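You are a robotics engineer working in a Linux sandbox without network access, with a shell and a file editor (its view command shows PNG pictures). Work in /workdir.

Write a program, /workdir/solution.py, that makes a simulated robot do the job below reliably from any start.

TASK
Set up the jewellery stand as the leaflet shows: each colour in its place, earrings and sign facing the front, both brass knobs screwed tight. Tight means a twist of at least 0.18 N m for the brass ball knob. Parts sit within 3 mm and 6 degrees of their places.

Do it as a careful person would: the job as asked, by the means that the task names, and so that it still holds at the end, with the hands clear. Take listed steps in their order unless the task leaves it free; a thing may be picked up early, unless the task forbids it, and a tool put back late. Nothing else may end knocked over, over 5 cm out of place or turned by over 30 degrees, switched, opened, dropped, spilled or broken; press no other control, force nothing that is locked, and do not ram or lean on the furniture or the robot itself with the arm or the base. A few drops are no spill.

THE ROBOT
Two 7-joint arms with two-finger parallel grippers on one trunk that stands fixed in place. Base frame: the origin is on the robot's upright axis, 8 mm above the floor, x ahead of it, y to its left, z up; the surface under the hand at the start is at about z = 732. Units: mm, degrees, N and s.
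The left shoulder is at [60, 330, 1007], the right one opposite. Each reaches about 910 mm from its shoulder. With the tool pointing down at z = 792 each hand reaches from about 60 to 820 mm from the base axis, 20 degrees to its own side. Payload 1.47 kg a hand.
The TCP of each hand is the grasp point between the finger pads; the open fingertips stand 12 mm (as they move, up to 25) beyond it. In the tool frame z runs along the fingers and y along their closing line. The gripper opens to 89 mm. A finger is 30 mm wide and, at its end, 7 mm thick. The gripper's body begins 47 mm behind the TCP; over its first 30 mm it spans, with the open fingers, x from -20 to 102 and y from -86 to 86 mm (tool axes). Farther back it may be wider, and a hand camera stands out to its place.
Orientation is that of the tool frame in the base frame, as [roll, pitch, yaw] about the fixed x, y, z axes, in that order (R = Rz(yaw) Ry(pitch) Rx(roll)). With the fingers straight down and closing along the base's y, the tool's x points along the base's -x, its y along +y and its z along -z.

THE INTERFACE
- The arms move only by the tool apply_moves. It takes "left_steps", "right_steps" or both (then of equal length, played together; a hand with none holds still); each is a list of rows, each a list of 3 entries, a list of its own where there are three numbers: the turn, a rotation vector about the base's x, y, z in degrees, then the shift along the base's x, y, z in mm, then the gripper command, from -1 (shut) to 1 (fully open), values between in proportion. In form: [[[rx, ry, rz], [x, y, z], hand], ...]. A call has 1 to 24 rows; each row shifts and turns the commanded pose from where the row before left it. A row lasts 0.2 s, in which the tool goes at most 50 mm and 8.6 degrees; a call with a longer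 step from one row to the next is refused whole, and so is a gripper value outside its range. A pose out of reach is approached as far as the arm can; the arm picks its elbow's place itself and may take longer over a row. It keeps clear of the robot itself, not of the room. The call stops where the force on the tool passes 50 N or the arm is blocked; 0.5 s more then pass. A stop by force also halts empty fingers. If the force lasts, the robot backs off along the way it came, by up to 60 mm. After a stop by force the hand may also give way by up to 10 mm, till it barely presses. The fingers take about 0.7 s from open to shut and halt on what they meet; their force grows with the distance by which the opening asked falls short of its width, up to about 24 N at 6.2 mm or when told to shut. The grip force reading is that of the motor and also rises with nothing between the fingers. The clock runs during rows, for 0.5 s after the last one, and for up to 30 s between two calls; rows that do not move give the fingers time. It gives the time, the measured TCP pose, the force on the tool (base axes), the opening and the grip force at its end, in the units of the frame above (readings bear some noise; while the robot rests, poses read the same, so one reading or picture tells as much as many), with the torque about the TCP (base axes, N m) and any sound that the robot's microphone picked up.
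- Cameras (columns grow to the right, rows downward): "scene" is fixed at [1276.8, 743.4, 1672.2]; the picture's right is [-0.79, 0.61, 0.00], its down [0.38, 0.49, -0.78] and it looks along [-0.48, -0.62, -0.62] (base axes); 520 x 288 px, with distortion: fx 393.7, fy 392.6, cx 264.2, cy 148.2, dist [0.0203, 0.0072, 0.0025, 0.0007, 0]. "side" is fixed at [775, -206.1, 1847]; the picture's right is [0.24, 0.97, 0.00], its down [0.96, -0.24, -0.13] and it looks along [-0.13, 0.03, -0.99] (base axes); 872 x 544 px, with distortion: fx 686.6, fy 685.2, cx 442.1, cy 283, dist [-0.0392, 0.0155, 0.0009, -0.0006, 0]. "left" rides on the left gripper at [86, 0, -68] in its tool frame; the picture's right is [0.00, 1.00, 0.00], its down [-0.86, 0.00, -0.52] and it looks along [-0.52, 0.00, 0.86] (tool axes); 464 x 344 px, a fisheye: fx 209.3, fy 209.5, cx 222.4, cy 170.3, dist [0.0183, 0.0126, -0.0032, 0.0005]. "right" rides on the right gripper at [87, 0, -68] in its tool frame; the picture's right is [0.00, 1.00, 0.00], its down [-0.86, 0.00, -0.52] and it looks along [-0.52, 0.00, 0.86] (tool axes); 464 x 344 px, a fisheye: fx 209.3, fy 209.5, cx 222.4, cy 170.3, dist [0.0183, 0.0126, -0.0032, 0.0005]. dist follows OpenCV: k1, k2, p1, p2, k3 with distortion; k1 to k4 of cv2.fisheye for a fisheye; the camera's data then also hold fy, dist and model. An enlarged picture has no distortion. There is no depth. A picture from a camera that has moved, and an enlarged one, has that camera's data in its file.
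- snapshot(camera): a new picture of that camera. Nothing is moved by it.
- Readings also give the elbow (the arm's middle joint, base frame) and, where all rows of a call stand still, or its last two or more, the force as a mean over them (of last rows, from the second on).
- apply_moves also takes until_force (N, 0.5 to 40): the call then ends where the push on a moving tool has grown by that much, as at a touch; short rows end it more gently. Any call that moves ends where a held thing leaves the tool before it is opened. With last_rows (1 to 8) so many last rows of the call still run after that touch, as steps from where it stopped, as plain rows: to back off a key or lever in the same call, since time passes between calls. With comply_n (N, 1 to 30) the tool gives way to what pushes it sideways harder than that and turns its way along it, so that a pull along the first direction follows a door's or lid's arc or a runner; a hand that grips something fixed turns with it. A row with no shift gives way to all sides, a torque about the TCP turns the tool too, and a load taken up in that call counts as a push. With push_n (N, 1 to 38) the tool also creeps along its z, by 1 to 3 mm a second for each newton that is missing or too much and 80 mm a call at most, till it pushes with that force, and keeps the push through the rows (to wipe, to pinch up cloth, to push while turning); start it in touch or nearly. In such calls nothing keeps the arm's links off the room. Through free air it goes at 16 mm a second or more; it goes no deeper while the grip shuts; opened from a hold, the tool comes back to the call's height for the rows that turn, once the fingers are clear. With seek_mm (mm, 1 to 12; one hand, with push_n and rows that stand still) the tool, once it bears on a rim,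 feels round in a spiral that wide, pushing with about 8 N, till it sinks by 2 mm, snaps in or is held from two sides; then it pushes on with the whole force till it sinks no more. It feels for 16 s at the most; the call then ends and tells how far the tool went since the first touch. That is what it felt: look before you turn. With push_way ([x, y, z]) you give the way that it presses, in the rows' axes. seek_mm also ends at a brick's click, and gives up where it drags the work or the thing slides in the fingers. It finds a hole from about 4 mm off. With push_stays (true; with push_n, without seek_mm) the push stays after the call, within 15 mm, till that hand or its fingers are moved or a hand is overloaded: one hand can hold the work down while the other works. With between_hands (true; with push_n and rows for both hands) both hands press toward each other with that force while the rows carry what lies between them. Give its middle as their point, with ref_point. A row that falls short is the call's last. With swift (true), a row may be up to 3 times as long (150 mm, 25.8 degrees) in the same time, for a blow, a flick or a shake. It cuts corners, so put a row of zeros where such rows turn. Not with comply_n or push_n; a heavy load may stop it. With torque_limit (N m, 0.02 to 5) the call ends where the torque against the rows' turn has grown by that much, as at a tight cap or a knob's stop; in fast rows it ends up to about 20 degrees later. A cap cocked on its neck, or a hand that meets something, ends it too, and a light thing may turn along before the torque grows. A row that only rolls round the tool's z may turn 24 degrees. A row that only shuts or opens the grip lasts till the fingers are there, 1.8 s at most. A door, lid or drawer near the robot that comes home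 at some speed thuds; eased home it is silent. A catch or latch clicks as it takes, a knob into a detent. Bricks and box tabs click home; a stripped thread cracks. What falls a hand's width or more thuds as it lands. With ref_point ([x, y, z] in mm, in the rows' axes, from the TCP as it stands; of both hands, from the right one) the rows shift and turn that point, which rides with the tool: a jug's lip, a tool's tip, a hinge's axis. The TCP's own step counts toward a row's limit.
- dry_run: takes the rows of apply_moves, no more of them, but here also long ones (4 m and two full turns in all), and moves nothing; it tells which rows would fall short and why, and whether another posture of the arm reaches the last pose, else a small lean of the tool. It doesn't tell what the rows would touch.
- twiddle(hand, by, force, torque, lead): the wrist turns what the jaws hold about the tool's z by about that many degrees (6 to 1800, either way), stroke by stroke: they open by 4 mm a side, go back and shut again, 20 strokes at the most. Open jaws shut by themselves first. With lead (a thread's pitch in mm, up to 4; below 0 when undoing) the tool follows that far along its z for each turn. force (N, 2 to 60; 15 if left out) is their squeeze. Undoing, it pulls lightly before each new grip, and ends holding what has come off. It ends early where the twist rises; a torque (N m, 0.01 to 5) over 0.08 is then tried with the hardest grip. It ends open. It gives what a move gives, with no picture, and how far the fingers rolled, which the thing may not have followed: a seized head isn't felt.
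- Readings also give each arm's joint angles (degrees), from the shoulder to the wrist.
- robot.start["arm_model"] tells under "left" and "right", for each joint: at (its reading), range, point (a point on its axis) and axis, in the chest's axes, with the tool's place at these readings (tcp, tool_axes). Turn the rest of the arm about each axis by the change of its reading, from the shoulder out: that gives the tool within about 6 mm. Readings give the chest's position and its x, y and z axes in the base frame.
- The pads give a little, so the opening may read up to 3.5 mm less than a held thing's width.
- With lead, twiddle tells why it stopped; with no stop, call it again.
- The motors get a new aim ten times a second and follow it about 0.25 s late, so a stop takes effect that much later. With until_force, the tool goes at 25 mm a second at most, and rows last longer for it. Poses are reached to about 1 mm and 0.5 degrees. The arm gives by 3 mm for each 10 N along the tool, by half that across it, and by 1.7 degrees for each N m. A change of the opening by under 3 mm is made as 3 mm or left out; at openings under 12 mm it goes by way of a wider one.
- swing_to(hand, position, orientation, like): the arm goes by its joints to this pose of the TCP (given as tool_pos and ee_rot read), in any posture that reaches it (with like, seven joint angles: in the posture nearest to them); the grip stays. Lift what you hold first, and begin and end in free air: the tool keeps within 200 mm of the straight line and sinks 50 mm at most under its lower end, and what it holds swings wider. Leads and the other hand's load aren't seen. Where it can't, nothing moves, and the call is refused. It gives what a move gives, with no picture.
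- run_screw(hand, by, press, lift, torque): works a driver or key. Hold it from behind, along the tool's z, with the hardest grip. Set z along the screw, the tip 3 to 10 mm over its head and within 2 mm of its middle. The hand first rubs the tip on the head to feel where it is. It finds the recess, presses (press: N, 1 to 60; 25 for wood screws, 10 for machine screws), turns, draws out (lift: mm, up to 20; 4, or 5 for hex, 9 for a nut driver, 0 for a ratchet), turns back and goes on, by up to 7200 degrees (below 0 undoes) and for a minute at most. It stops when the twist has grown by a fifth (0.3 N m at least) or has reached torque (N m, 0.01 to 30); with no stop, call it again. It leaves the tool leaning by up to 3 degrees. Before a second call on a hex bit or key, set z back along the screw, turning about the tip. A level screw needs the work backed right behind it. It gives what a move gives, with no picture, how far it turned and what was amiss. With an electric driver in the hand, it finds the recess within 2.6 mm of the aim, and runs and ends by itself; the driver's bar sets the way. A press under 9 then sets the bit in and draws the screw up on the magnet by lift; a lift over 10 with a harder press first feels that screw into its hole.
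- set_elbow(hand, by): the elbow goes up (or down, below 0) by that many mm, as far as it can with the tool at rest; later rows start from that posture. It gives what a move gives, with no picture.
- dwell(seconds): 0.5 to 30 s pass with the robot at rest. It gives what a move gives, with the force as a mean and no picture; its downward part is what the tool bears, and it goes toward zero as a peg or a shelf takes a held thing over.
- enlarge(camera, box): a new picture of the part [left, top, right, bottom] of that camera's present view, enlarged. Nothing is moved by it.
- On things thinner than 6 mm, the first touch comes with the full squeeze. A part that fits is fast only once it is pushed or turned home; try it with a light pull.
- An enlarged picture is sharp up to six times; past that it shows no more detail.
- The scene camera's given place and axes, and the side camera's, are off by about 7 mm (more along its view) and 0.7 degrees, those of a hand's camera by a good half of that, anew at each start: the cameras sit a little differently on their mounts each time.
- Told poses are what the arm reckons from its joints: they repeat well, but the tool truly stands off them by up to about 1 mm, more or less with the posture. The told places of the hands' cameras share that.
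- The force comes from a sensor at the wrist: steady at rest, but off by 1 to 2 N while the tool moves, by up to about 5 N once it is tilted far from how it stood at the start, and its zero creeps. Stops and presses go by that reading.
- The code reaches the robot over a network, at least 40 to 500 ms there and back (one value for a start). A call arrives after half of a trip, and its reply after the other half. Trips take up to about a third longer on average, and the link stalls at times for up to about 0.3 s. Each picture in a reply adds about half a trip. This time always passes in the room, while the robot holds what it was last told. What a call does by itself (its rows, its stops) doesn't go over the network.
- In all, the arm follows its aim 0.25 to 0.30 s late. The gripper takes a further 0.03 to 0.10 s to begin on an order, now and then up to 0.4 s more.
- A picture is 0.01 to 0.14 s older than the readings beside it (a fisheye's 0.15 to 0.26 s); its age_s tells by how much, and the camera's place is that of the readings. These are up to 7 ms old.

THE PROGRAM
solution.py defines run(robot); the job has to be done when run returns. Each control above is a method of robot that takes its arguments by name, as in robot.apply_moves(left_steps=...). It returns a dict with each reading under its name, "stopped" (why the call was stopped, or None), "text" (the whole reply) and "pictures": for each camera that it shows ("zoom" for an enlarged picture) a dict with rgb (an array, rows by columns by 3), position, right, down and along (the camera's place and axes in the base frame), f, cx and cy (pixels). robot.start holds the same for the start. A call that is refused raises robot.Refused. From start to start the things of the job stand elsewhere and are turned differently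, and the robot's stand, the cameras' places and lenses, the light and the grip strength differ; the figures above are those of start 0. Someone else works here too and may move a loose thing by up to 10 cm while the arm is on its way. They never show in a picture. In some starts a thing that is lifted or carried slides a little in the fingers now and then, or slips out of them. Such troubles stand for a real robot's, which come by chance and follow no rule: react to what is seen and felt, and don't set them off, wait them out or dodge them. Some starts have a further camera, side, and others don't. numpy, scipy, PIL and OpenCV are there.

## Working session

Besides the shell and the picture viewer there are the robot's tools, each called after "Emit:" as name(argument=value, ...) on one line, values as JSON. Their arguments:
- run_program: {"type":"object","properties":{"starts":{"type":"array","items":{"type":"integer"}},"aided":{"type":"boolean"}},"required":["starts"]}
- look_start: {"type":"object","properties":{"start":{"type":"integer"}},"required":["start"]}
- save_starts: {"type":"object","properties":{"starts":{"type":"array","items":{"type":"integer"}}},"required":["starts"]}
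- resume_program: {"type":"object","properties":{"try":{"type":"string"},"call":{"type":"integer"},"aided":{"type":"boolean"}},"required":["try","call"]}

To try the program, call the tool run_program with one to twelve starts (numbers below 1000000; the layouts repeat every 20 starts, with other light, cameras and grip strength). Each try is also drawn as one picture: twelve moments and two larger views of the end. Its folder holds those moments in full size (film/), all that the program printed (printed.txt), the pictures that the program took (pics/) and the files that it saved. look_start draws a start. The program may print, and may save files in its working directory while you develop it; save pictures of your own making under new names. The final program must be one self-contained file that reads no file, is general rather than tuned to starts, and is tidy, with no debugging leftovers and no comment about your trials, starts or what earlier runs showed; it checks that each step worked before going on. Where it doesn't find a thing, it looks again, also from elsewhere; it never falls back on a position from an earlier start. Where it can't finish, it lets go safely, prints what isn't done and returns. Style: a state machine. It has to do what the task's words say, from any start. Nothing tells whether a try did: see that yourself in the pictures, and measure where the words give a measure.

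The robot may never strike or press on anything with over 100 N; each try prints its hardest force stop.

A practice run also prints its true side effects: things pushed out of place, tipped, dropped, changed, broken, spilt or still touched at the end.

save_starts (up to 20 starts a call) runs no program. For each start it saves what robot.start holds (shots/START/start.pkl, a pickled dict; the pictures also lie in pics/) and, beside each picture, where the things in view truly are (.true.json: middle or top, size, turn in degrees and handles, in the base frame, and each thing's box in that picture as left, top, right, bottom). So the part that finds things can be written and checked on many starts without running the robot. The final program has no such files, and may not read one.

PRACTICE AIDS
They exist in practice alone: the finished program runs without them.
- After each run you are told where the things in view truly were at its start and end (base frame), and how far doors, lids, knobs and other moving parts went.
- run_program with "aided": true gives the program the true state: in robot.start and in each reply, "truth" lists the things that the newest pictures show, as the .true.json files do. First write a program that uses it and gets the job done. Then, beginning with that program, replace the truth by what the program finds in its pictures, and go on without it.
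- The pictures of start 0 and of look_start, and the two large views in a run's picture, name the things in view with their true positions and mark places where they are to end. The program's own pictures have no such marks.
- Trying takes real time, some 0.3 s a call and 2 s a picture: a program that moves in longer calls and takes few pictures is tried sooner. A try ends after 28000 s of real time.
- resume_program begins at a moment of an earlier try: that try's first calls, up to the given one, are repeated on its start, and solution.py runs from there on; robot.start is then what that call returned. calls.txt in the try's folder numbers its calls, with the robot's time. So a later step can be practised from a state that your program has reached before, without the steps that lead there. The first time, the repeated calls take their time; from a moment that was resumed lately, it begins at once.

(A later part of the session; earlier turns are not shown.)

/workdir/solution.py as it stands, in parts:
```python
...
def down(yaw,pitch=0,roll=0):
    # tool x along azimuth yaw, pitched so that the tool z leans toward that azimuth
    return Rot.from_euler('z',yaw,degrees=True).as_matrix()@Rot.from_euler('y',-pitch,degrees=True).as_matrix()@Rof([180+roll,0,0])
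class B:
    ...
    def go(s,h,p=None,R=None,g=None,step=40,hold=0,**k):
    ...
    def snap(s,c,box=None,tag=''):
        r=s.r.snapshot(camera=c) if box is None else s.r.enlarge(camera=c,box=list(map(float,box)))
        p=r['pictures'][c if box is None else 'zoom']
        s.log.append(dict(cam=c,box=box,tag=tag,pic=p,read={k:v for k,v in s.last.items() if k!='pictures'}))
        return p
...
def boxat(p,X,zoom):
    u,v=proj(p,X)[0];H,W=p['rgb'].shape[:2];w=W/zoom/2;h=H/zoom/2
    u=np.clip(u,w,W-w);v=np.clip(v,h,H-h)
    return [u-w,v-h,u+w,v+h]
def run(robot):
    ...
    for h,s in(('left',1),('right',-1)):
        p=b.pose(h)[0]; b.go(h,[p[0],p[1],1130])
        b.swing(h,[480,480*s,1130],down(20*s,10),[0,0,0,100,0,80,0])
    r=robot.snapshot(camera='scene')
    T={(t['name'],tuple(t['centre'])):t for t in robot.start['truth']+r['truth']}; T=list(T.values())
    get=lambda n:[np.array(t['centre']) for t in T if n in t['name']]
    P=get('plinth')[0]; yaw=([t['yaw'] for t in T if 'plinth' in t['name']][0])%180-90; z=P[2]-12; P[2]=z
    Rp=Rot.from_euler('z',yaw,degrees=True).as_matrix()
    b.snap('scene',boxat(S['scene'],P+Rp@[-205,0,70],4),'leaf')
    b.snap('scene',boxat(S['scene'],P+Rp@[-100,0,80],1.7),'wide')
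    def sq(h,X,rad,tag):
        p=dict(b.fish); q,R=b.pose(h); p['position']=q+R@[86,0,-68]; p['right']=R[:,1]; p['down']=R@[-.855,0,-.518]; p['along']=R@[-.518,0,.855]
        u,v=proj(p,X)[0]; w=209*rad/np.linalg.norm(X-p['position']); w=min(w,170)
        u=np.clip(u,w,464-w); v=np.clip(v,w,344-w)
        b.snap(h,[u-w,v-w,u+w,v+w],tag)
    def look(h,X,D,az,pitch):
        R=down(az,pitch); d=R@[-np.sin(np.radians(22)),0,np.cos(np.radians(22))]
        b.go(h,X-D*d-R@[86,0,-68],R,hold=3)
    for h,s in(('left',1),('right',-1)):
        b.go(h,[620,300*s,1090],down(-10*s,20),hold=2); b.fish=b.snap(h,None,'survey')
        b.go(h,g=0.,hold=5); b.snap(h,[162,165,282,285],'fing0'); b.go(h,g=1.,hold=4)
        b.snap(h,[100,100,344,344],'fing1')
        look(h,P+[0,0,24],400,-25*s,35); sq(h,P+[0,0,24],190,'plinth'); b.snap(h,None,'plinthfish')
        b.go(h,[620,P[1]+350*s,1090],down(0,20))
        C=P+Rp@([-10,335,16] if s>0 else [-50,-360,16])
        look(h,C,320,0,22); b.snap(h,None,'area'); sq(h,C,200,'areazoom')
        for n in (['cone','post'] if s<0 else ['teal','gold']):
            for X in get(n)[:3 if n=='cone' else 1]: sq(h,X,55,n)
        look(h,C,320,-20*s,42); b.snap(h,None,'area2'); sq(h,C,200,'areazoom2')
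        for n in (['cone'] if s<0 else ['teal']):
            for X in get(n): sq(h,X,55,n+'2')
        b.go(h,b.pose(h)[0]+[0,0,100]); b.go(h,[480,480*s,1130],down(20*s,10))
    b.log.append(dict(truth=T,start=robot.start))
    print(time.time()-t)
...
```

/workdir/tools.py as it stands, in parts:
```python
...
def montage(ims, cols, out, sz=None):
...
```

Emit:
run_program(starts=[20,21,26,35], aided=true)

```text
start 20: the program ran to its end; ended at 50 s after 53 calls; force stops 0; side effects: none; picture: runs/005_start20/film.png
truly, at the start (base frame, mm): cream display plinth middle [666.0, -87.0, 746.0], turned 88.0 degrees; square brass post middle [579.0, -564.0, 793.0], turned 88.0 degrees; square brass post middle [581.0, -504.0, 793.0], turned 88.0 degrees; walnut bridge middle [711.0, -453.0, 764.0], turned 88.0 degrees; grey ring cone middle [517.0, -538.0, 761.0], turned -50.0 degrees; wide gold ring middle [648.0, 195.0, 755.0], turned 88.0 degrees; pink earring card middle [590.0, 333.0, 771.0], turned 88.0 degrees; green brooch pad middle [724.0, 241.0, 762.0], turned 88.0 degrees; grey ring cone middle [653.0, -263.0, 761.0], turned -92.0 degrees; wide red ring middle [650.0, 247.0, 755.0], turned 88.0 degrees; blue earring card middle [584.0, 157.0, 771.0], turned 88.0 degrees; purple brooch pad middle [727.0, 326.0, 762.0], turned 88.0 degrees; grey ring cone middle [491.0, -395.0, 744.0], turned 37.0 degrees; wide teal ring middle [632.0, 96.0, 739.0], turned 16.0 degrees; yellow earring card middle [587.0, 245.0, 771.0], turned 88.0 degrees; orange brooch pad middle [721.0, 156.0, 762.0], turned 88.0 degrees
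truly, at the end (base frame, mm): cream display plinth middle [666.0, -87.0, 746.0], turned 88.0 degrees; square brass post middle [579.0, -564.0, 793.0], turned 88.0 degrees; square brass post middle [581.0, -504.0, 793.0], turned 88.0 degrees; walnut bridge middle [711.0, -453.0, 764.0], turned 88.0 degrees; grey ring cone middle [517.0, -538.0, 761.0], turned -50.0 degrees; wide gold ring middle [648.0, 195.0, 755.0], turned 88.0 degrees; pink earring card middle [590.0, 333.0, 771.0], turned 88.0 degrees; green brooch pad middle [724.0, 241.0, 762.0], turned 88.0 degrees; grey ring cone middle [653.0, -263.0, 761.0], turned -92.0 degrees; wide red ring middle [650.0, 247.0, 755.0], turned 88.0 degrees; blue earring card middle [584.0, 157.0, 771.0], turned 88.0 degrees; purple brooch pad middle [727.0, 326.0, 762.0], turned 88.0 degrees; grey ring cone middle [491.0, -395.0, 744.0], turned 37.0 degrees; wide teal ring middle [632.0, 96.0, 739.0], turned 16.0 degrees; yellow earring card middle [587.0, 245.0, 771.0], turned 88.0 degrees; orange brooch pad middle [721.0, 156.0, 762.0], turned 88.0 degrees
['scene', 'right', 'left', 'side']
56.806559562683105

start 21: the program ran to its end; ended at 55 s after 53 calls; force stops 0; side effects: none; picture: runs/005_start21/film.png
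truly, at the start (base frame, mm): cream display plinth middle [709.0, 45.0, 743.0], turned 101.0 degrees; square brass post middle [718.0, -400.0, 789.0], turned 98.0 degrees; square brass post middle [709.0, -341.0, 789.0], turned 98.0 degrees; walnut bridge middle [829.0, -268.0, 761.0], turned 98.0 degrees; grey ring cone middle [795.0, -442.0, 757.0], turned 161.0 degrees; wide gold ring middle [656.0, 339.0, 751.0], turned 98.0 degrees; pink earring card middle [574.0, 464.0, 768.0], turned 98.0 degrees; green brooch pad middle [722.0, 397.0, 758.0], turned 98.0 degrees; grey ring cone middle [603.0, -321.0, 741.0], turned -78.0 degrees; wide red ring middle [656.0, 378.0, 751.0], turned 32.0 degrees; blue earring card middle [599.0, 290.0, 768.0], turned 98.0 degrees; purple brooch pad middle [710.0, 481.0, 758.0], turned 98.0 degrees; grey ring cone middle [635.0, -224.0, 757.0], turned -97.0 degrees; wide teal ring middle [650.0, 236.0, 742.0], turned 1.0 degrees; yellow earring card middle [587.0, 377.0, 768.0], turned 98.0 degrees; orange brooch pad middle [734.0, 313.0, 758.0], turned 98.0 degrees
truly, at the end (base frame, mm): cream display plinth middle [709.0, 45.0, 743.0], turned 101.0 degrees; square brass post middle [718.0, -400.0, 789.0], turned 98.0 degrees; square brass post middle [709.0, -341.0, 789.0], turned 98.0 degrees; walnut bridge middle [829.0, -268.0, 761.0], turned 98.0 degrees; grey ring cone middle [795.0, -442.0, 757.0], turned 161.0 degrees; wide gold ring middle [656.0, 339.0, 751.0], turned 98.0 degrees; pink earring card middle [574.0, 464.0, 768.0], turned 98.0 degrees; green brooch pad middle [722.0, 397.0, 758.0], turned 98.0 degrees; grey ring cone middle [603.0, -321.0, 741.0], turned -78.0 degrees; wide red ring middle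 [656.0, 378.0, 751.0], turned 32.0 degrees; blue earring card middle [599.0, 290.0, 768.0], turned 98.0 degrees; purple brooch pad middle [710.0, 481.0, 758.0], turned 98.0 degrees; grey ring cone middle [635.0, -224.0, 757.0], turned -97.0 degrees; wide teal ring middle [650.0, 236.0, 742.0], turned 1.0 degrees; yellow earring card middle [587.0, 377.0, 768.0], turned 98.0 degrees; orange brooch pad middle [734.0, 313.0, 758.0], turned 98.0 degrees
['scene', 'right', 'left', 'side']
61.01407790184021

start 26: the program ran to its end; ended at 51 s after 53 calls; force stops 0; side effects: none; picture: runs/005_start26/film.png
truly, at the start (base frame, mm): cream display plinth middle [744.0, 31.0, 749.0], turned 99.0 degrees; square brass post middle [735.0, -466.0, 795.0], turned 98.0 degrees; square brass post middle [726.0, -407.0, 795.0], turned 98.0 degrees; walnut bridge middle [846.0, -334.0, 767.0], turned 98.0 degrees; grey ring cone middle [637.0, -392.0, 747.0], turned -61.0 degrees; wide gold ring middle [670.0, 305.0, 757.0], turned 99.0 degrees; pink earring card middle [586.0, 429.0, 774.0], turned 99.0 degrees; green brooch pad middle [735.0, 364.0, 764.0], turned 99.0 degrees; grey ring cone middle [699.0, -155.0, 747.0], turned 62.0 degrees; wide red ring middle [662.0, 356.0, 757.0], turned 99.0 degrees; blue earring card middle [615.0, 255.0, 774.0], turned 99.0 degrees; purple brooch pad middle [758.0, 436.0, 764.0], turned 16.0 degrees; grey ring cone middle [610.0, -274.0, 747.0], turned -83.0 degrees; wide teal ring middle [674.0, 207.0, 748.0], turned 37.0 degrees; yellow earring card middle [600.0, 342.0, 774.0], turned 99.0 degrees; orange brooch pad middle [749.0, 280.0, 764.0], turned 99.0 degrees
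truly, at the end (base frame, mm): cream display plinth middle [744.0, 31.0, 749.0], turned 99.0 degrees; square brass post middle [735.0, -466.0, 795.0], turned 98.0 degrees; square brass post middle [726.0, -407.0, 795.0], turned 98.0 degrees; walnut bridge middle [846.0, -334.0, 767.0], turned 98.0 degrees; grey ring cone middle [637.0, -392.0, 747.0], turned -61.0 degrees; wide gold ring middle [670.0, 305.0, 757.0], turned 99.0 degrees; pink earring card middle [586.0, 429.0, 774.0], turned 99.0 degrees; green brooch pad middle [735.0, 364.0, 764.0], turned 99.0 degrees; grey ring cone middle [699.0, -155.0, 747.0], turned 62.0 degrees; wide red ring middle [662.0, 356.0, 757.0], turned 99.0 degrees; blue earring card middle [615.0, 255.0, 774.0], turned 99.0 degrees; purple brooch pad middle [758.0, 436.0, 764.0], turned 16.0 degrees; grey ring cone middle [610.0, -274.0, 747.0], turned -83.0 degrees; wide teal ring middle [674.0, 207.0, 748.0], turned 37.0 degrees; yellow earring card middle [600.0, 342.0, 774.0], turned 99.0 degrees; orange brooch pad middle [749.0, 280.0, 764.0], turned 99.0 degrees
['scene', 'right', 'left', 'side']
56.82602095603943

start 35: the program ran to its end; ended at 69 s after 53 calls; force stops 0; side effects: none; picture: runs/005_start35/film.png
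truly, at the start (base frame, mm): cream display plinth middle [700.0, 42.0, 744.0], turned 96.0 degrees; square brass post middle [710.0, -400.0, 791.0], turned 96.0 degrees; square brass post middle [704.0, -340.0, 791.0], turned 96.0 degrees; walnut bridge middle [827.0, -273.0, 762.0], turned 96.0 degrees; grey ring cone middle [612.0, -223.0, 743.0], turned 111.0 degrees; wide gold ring middle [647.0, 337.0, 753.0], turned 99.0 degrees; pink earring card middle [564.0, 462.0, 769.0], turned 99.0 degrees; green brooch pad middle [713.0, 396.0, 760.0], turned 99.0 degrees; grey ring cone middle [620.0, -368.0, 743.0], turned 105.0 degrees; wide red ring middle [619.0, 394.0, 753.0], turned 12.0 degrees; blue earring card middle [591.0, 288.0, 769.0], turned 99.0 degrees; purple brooch pad middle [740.0, 464.0, 760.0], turned 118.0 degrees; grey ring cone middle [606.0, -187.0, 743.0], turned 140.0 degrees; wide teal ring middle [655.0, 286.0, 753.0], turned 99.0 degrees; yellow earring card middle [578.0, 375.0, 769.0], turned 99.0 degrees; orange brooch pad middle [726.0, 312.0, 760.0], turned 99.0 degrees
truly, at the end (base frame, mm): cream display plinth middle [700.0, 42.0, 744.0], turned 96.0 degrees; square brass post middle [710.0, -400.0, 791.0], turned 96.0 degrees; square brass post middle [704.0, -340.0, 791.0], turned 96.0 degrees; walnut bridge middle [827.0, -273.0, 762.0], turned 96.0 degrees; grey ring cone middle [612.0, -223.0, 743.0], turned 111.0 degrees; wide gold ring middle [647.0, 337.0, 753.0], turned 99.0 degrees; pink earring card middle [564.0, 462.0, 769.0], turned 99.0 degrees; green brooch pad middle [713.0, 396.0, 760.0], turned 99.0 degrees; grey ring cone middle [620.0, -368.0, 743.0], turned 105.0 degrees; wide red ring middle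 [619.0, 394.0, 753.0], turned 12.0 degrees; blue earring card middle [591.0, 288.0, 769.0], turned 99.0 degrees; purple brooch pad middle [740.0, 464.0, 760.0], turned 118.0 degrees; grey ring cone middle [606.0, -187.0, 743.0], turned 140.0 degrees; wide teal ring middle [655.0, 286.0, 753.0], turned 99.0 degrees; yellow earring card middle [578.0, 375.0, 769.0], turned 99.0 degrees; orange brooch pad middle [726.0, 312.0, 760.0], turned 99.0 degrees
['scene', 'right', 'left', 'side']
69.47566294670105
```

```bash
cd /workdir; ls runs; tail runs/00[5-9]*/printed.txt
```

```text
002_start1
003_start2
004_start2
005_start20
005_start21
005_start26
005_start35
==> runs/005_start20/printed.txt <==
['scene', 'right', 'left', 'side']
56.806559562683105

==> runs/005_start21/printed.txt <==
['scene', 'right', 'left', 'side']
61.01407790184021

==> runs/005_start26/printed.txt <==
['scene', 'right', 'left', 'side']
56.82602095603943

==> runs/005_start35/printed.txt <==
['scene', 'right', 'left', 'side']
69.47566294670105
```

```bash
cd /workdir; cat > m3.py <<'E'
from tools import *
ims=[];lf=[]
for s in (21,26,35):
    L=pickle.load(open(f'runs/005_start{s}/log.pkl','rb'))[:-1]
    lf.append(L[0]['pic']['rgb'][:,:,::-1])
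    if s==26: montage([l['pic']['rgb'][:,:,::-1] for l in L[2:] if l['tag'] in('survey','fing0','fing1','plinth','area','areazoom','teal','cone','teal2')][:18],6,'v/a.png',None)
montage(lf,3,'v/b.png')
a=cv2.imread('v/a.png');cv2.imwrite('v/a.png',cv2.resize(a,None,fx=.7,fy=.7,interpolation=cv2.INTER_AREA))
E
python3 m3.py
```

```text
(no output)
```

View /workdir/v/a.png

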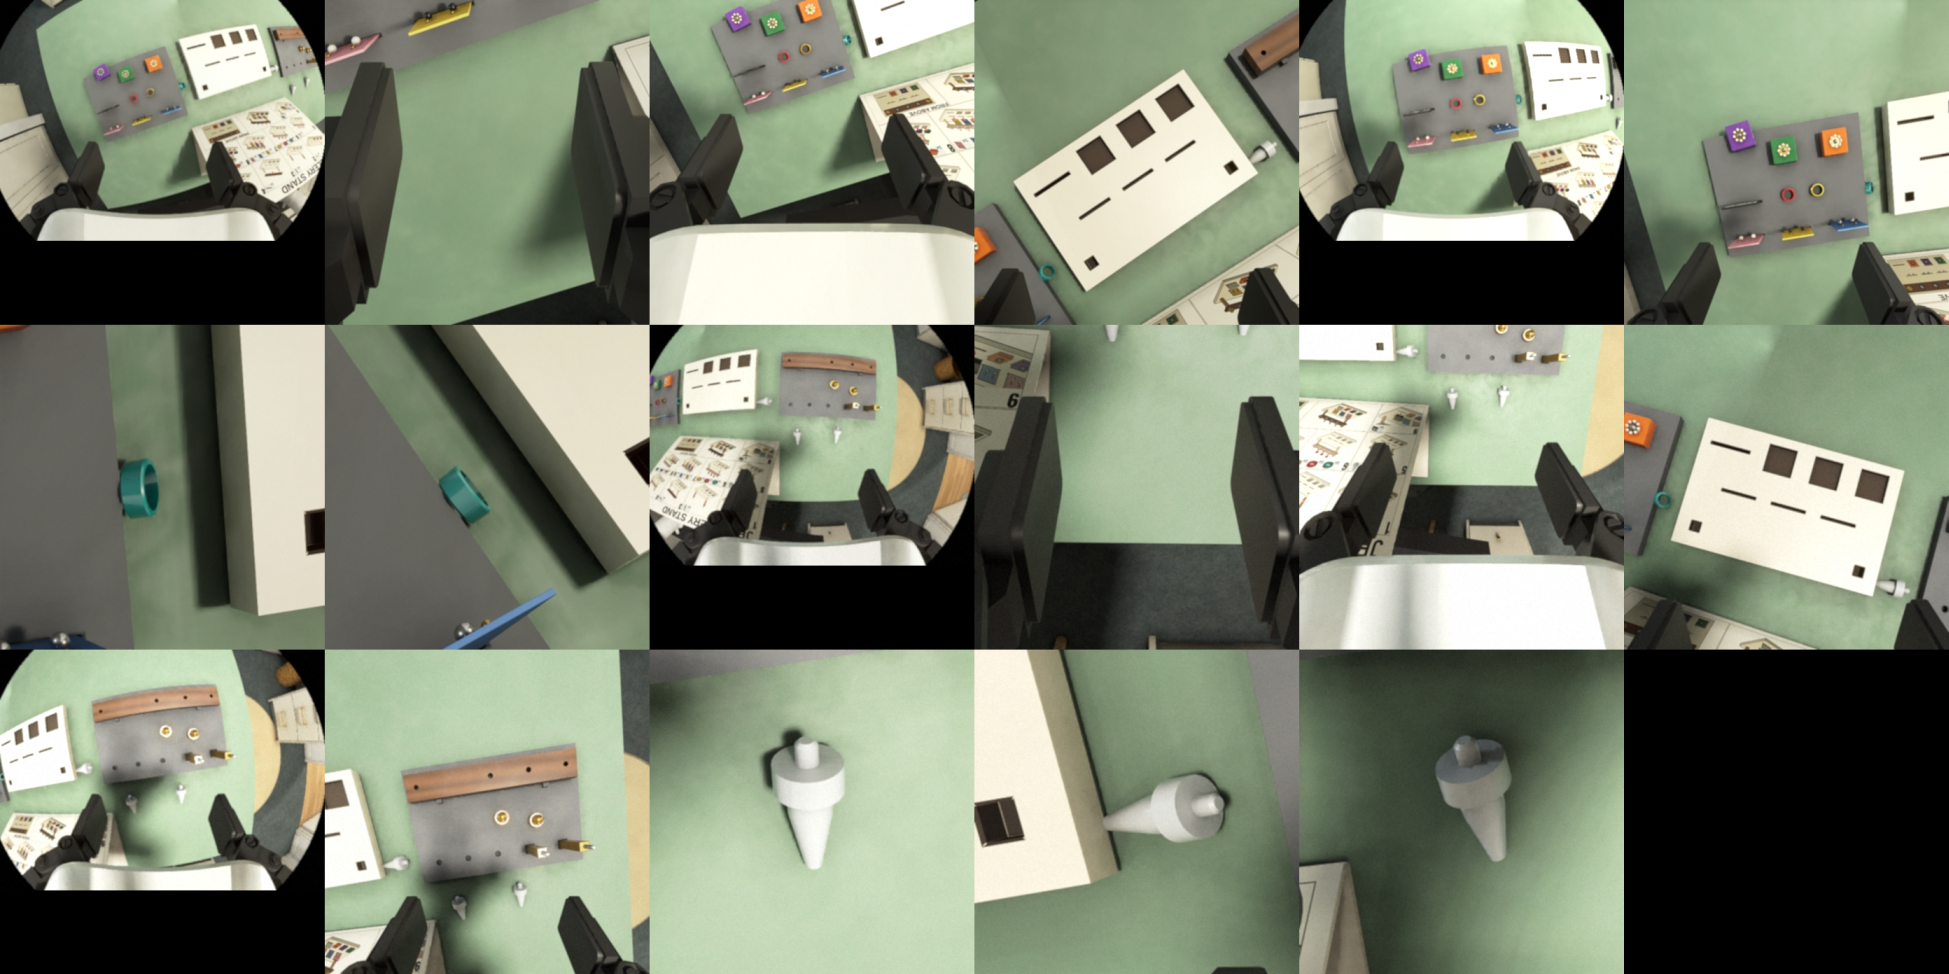

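View /workdir/v/b.png

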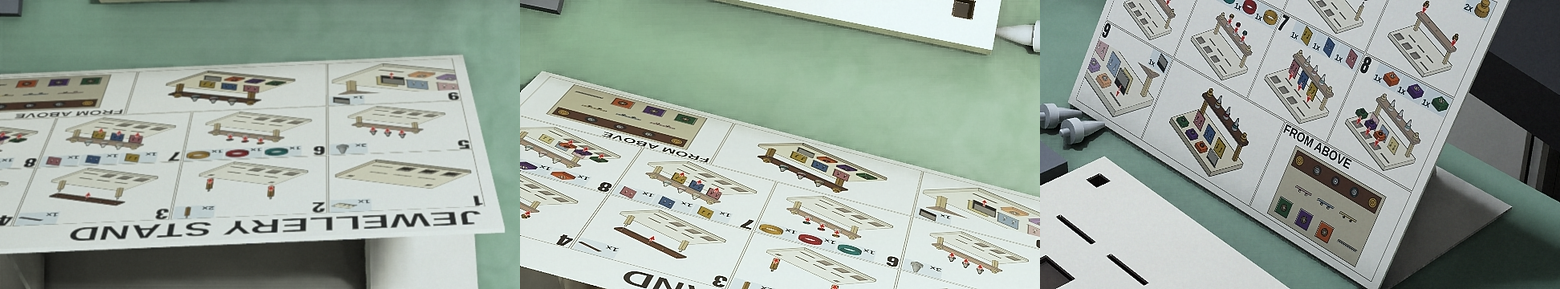

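```bash
cd /workdir; python3 - <<'E'
s=open('solution.py').read()
s=s.replace("""    b.snap('scene',boxat(S['scene'],P+Rp@[-205,0,70],4),'leaf')
    b.snap('scene',boxat(S['scene'],P+Rp@[-100,0,80],1.7),'wide')
""","")
s=s.replace("b.snap(h,None,'plinthfish')\n","""b.snap(h,None,'plinthfish')
        if s*P[1]>=0:
            b.go(h,[P[0]-30,P[1]+30,1050],down(yaw,12),hold=2); b.snap(h,None,'leaffish'); sq(h,P+Rp@[-200,30,60],130,'leaf')
""")
open('solution.py','w').write(s)
E
```

```text
(no output)
```

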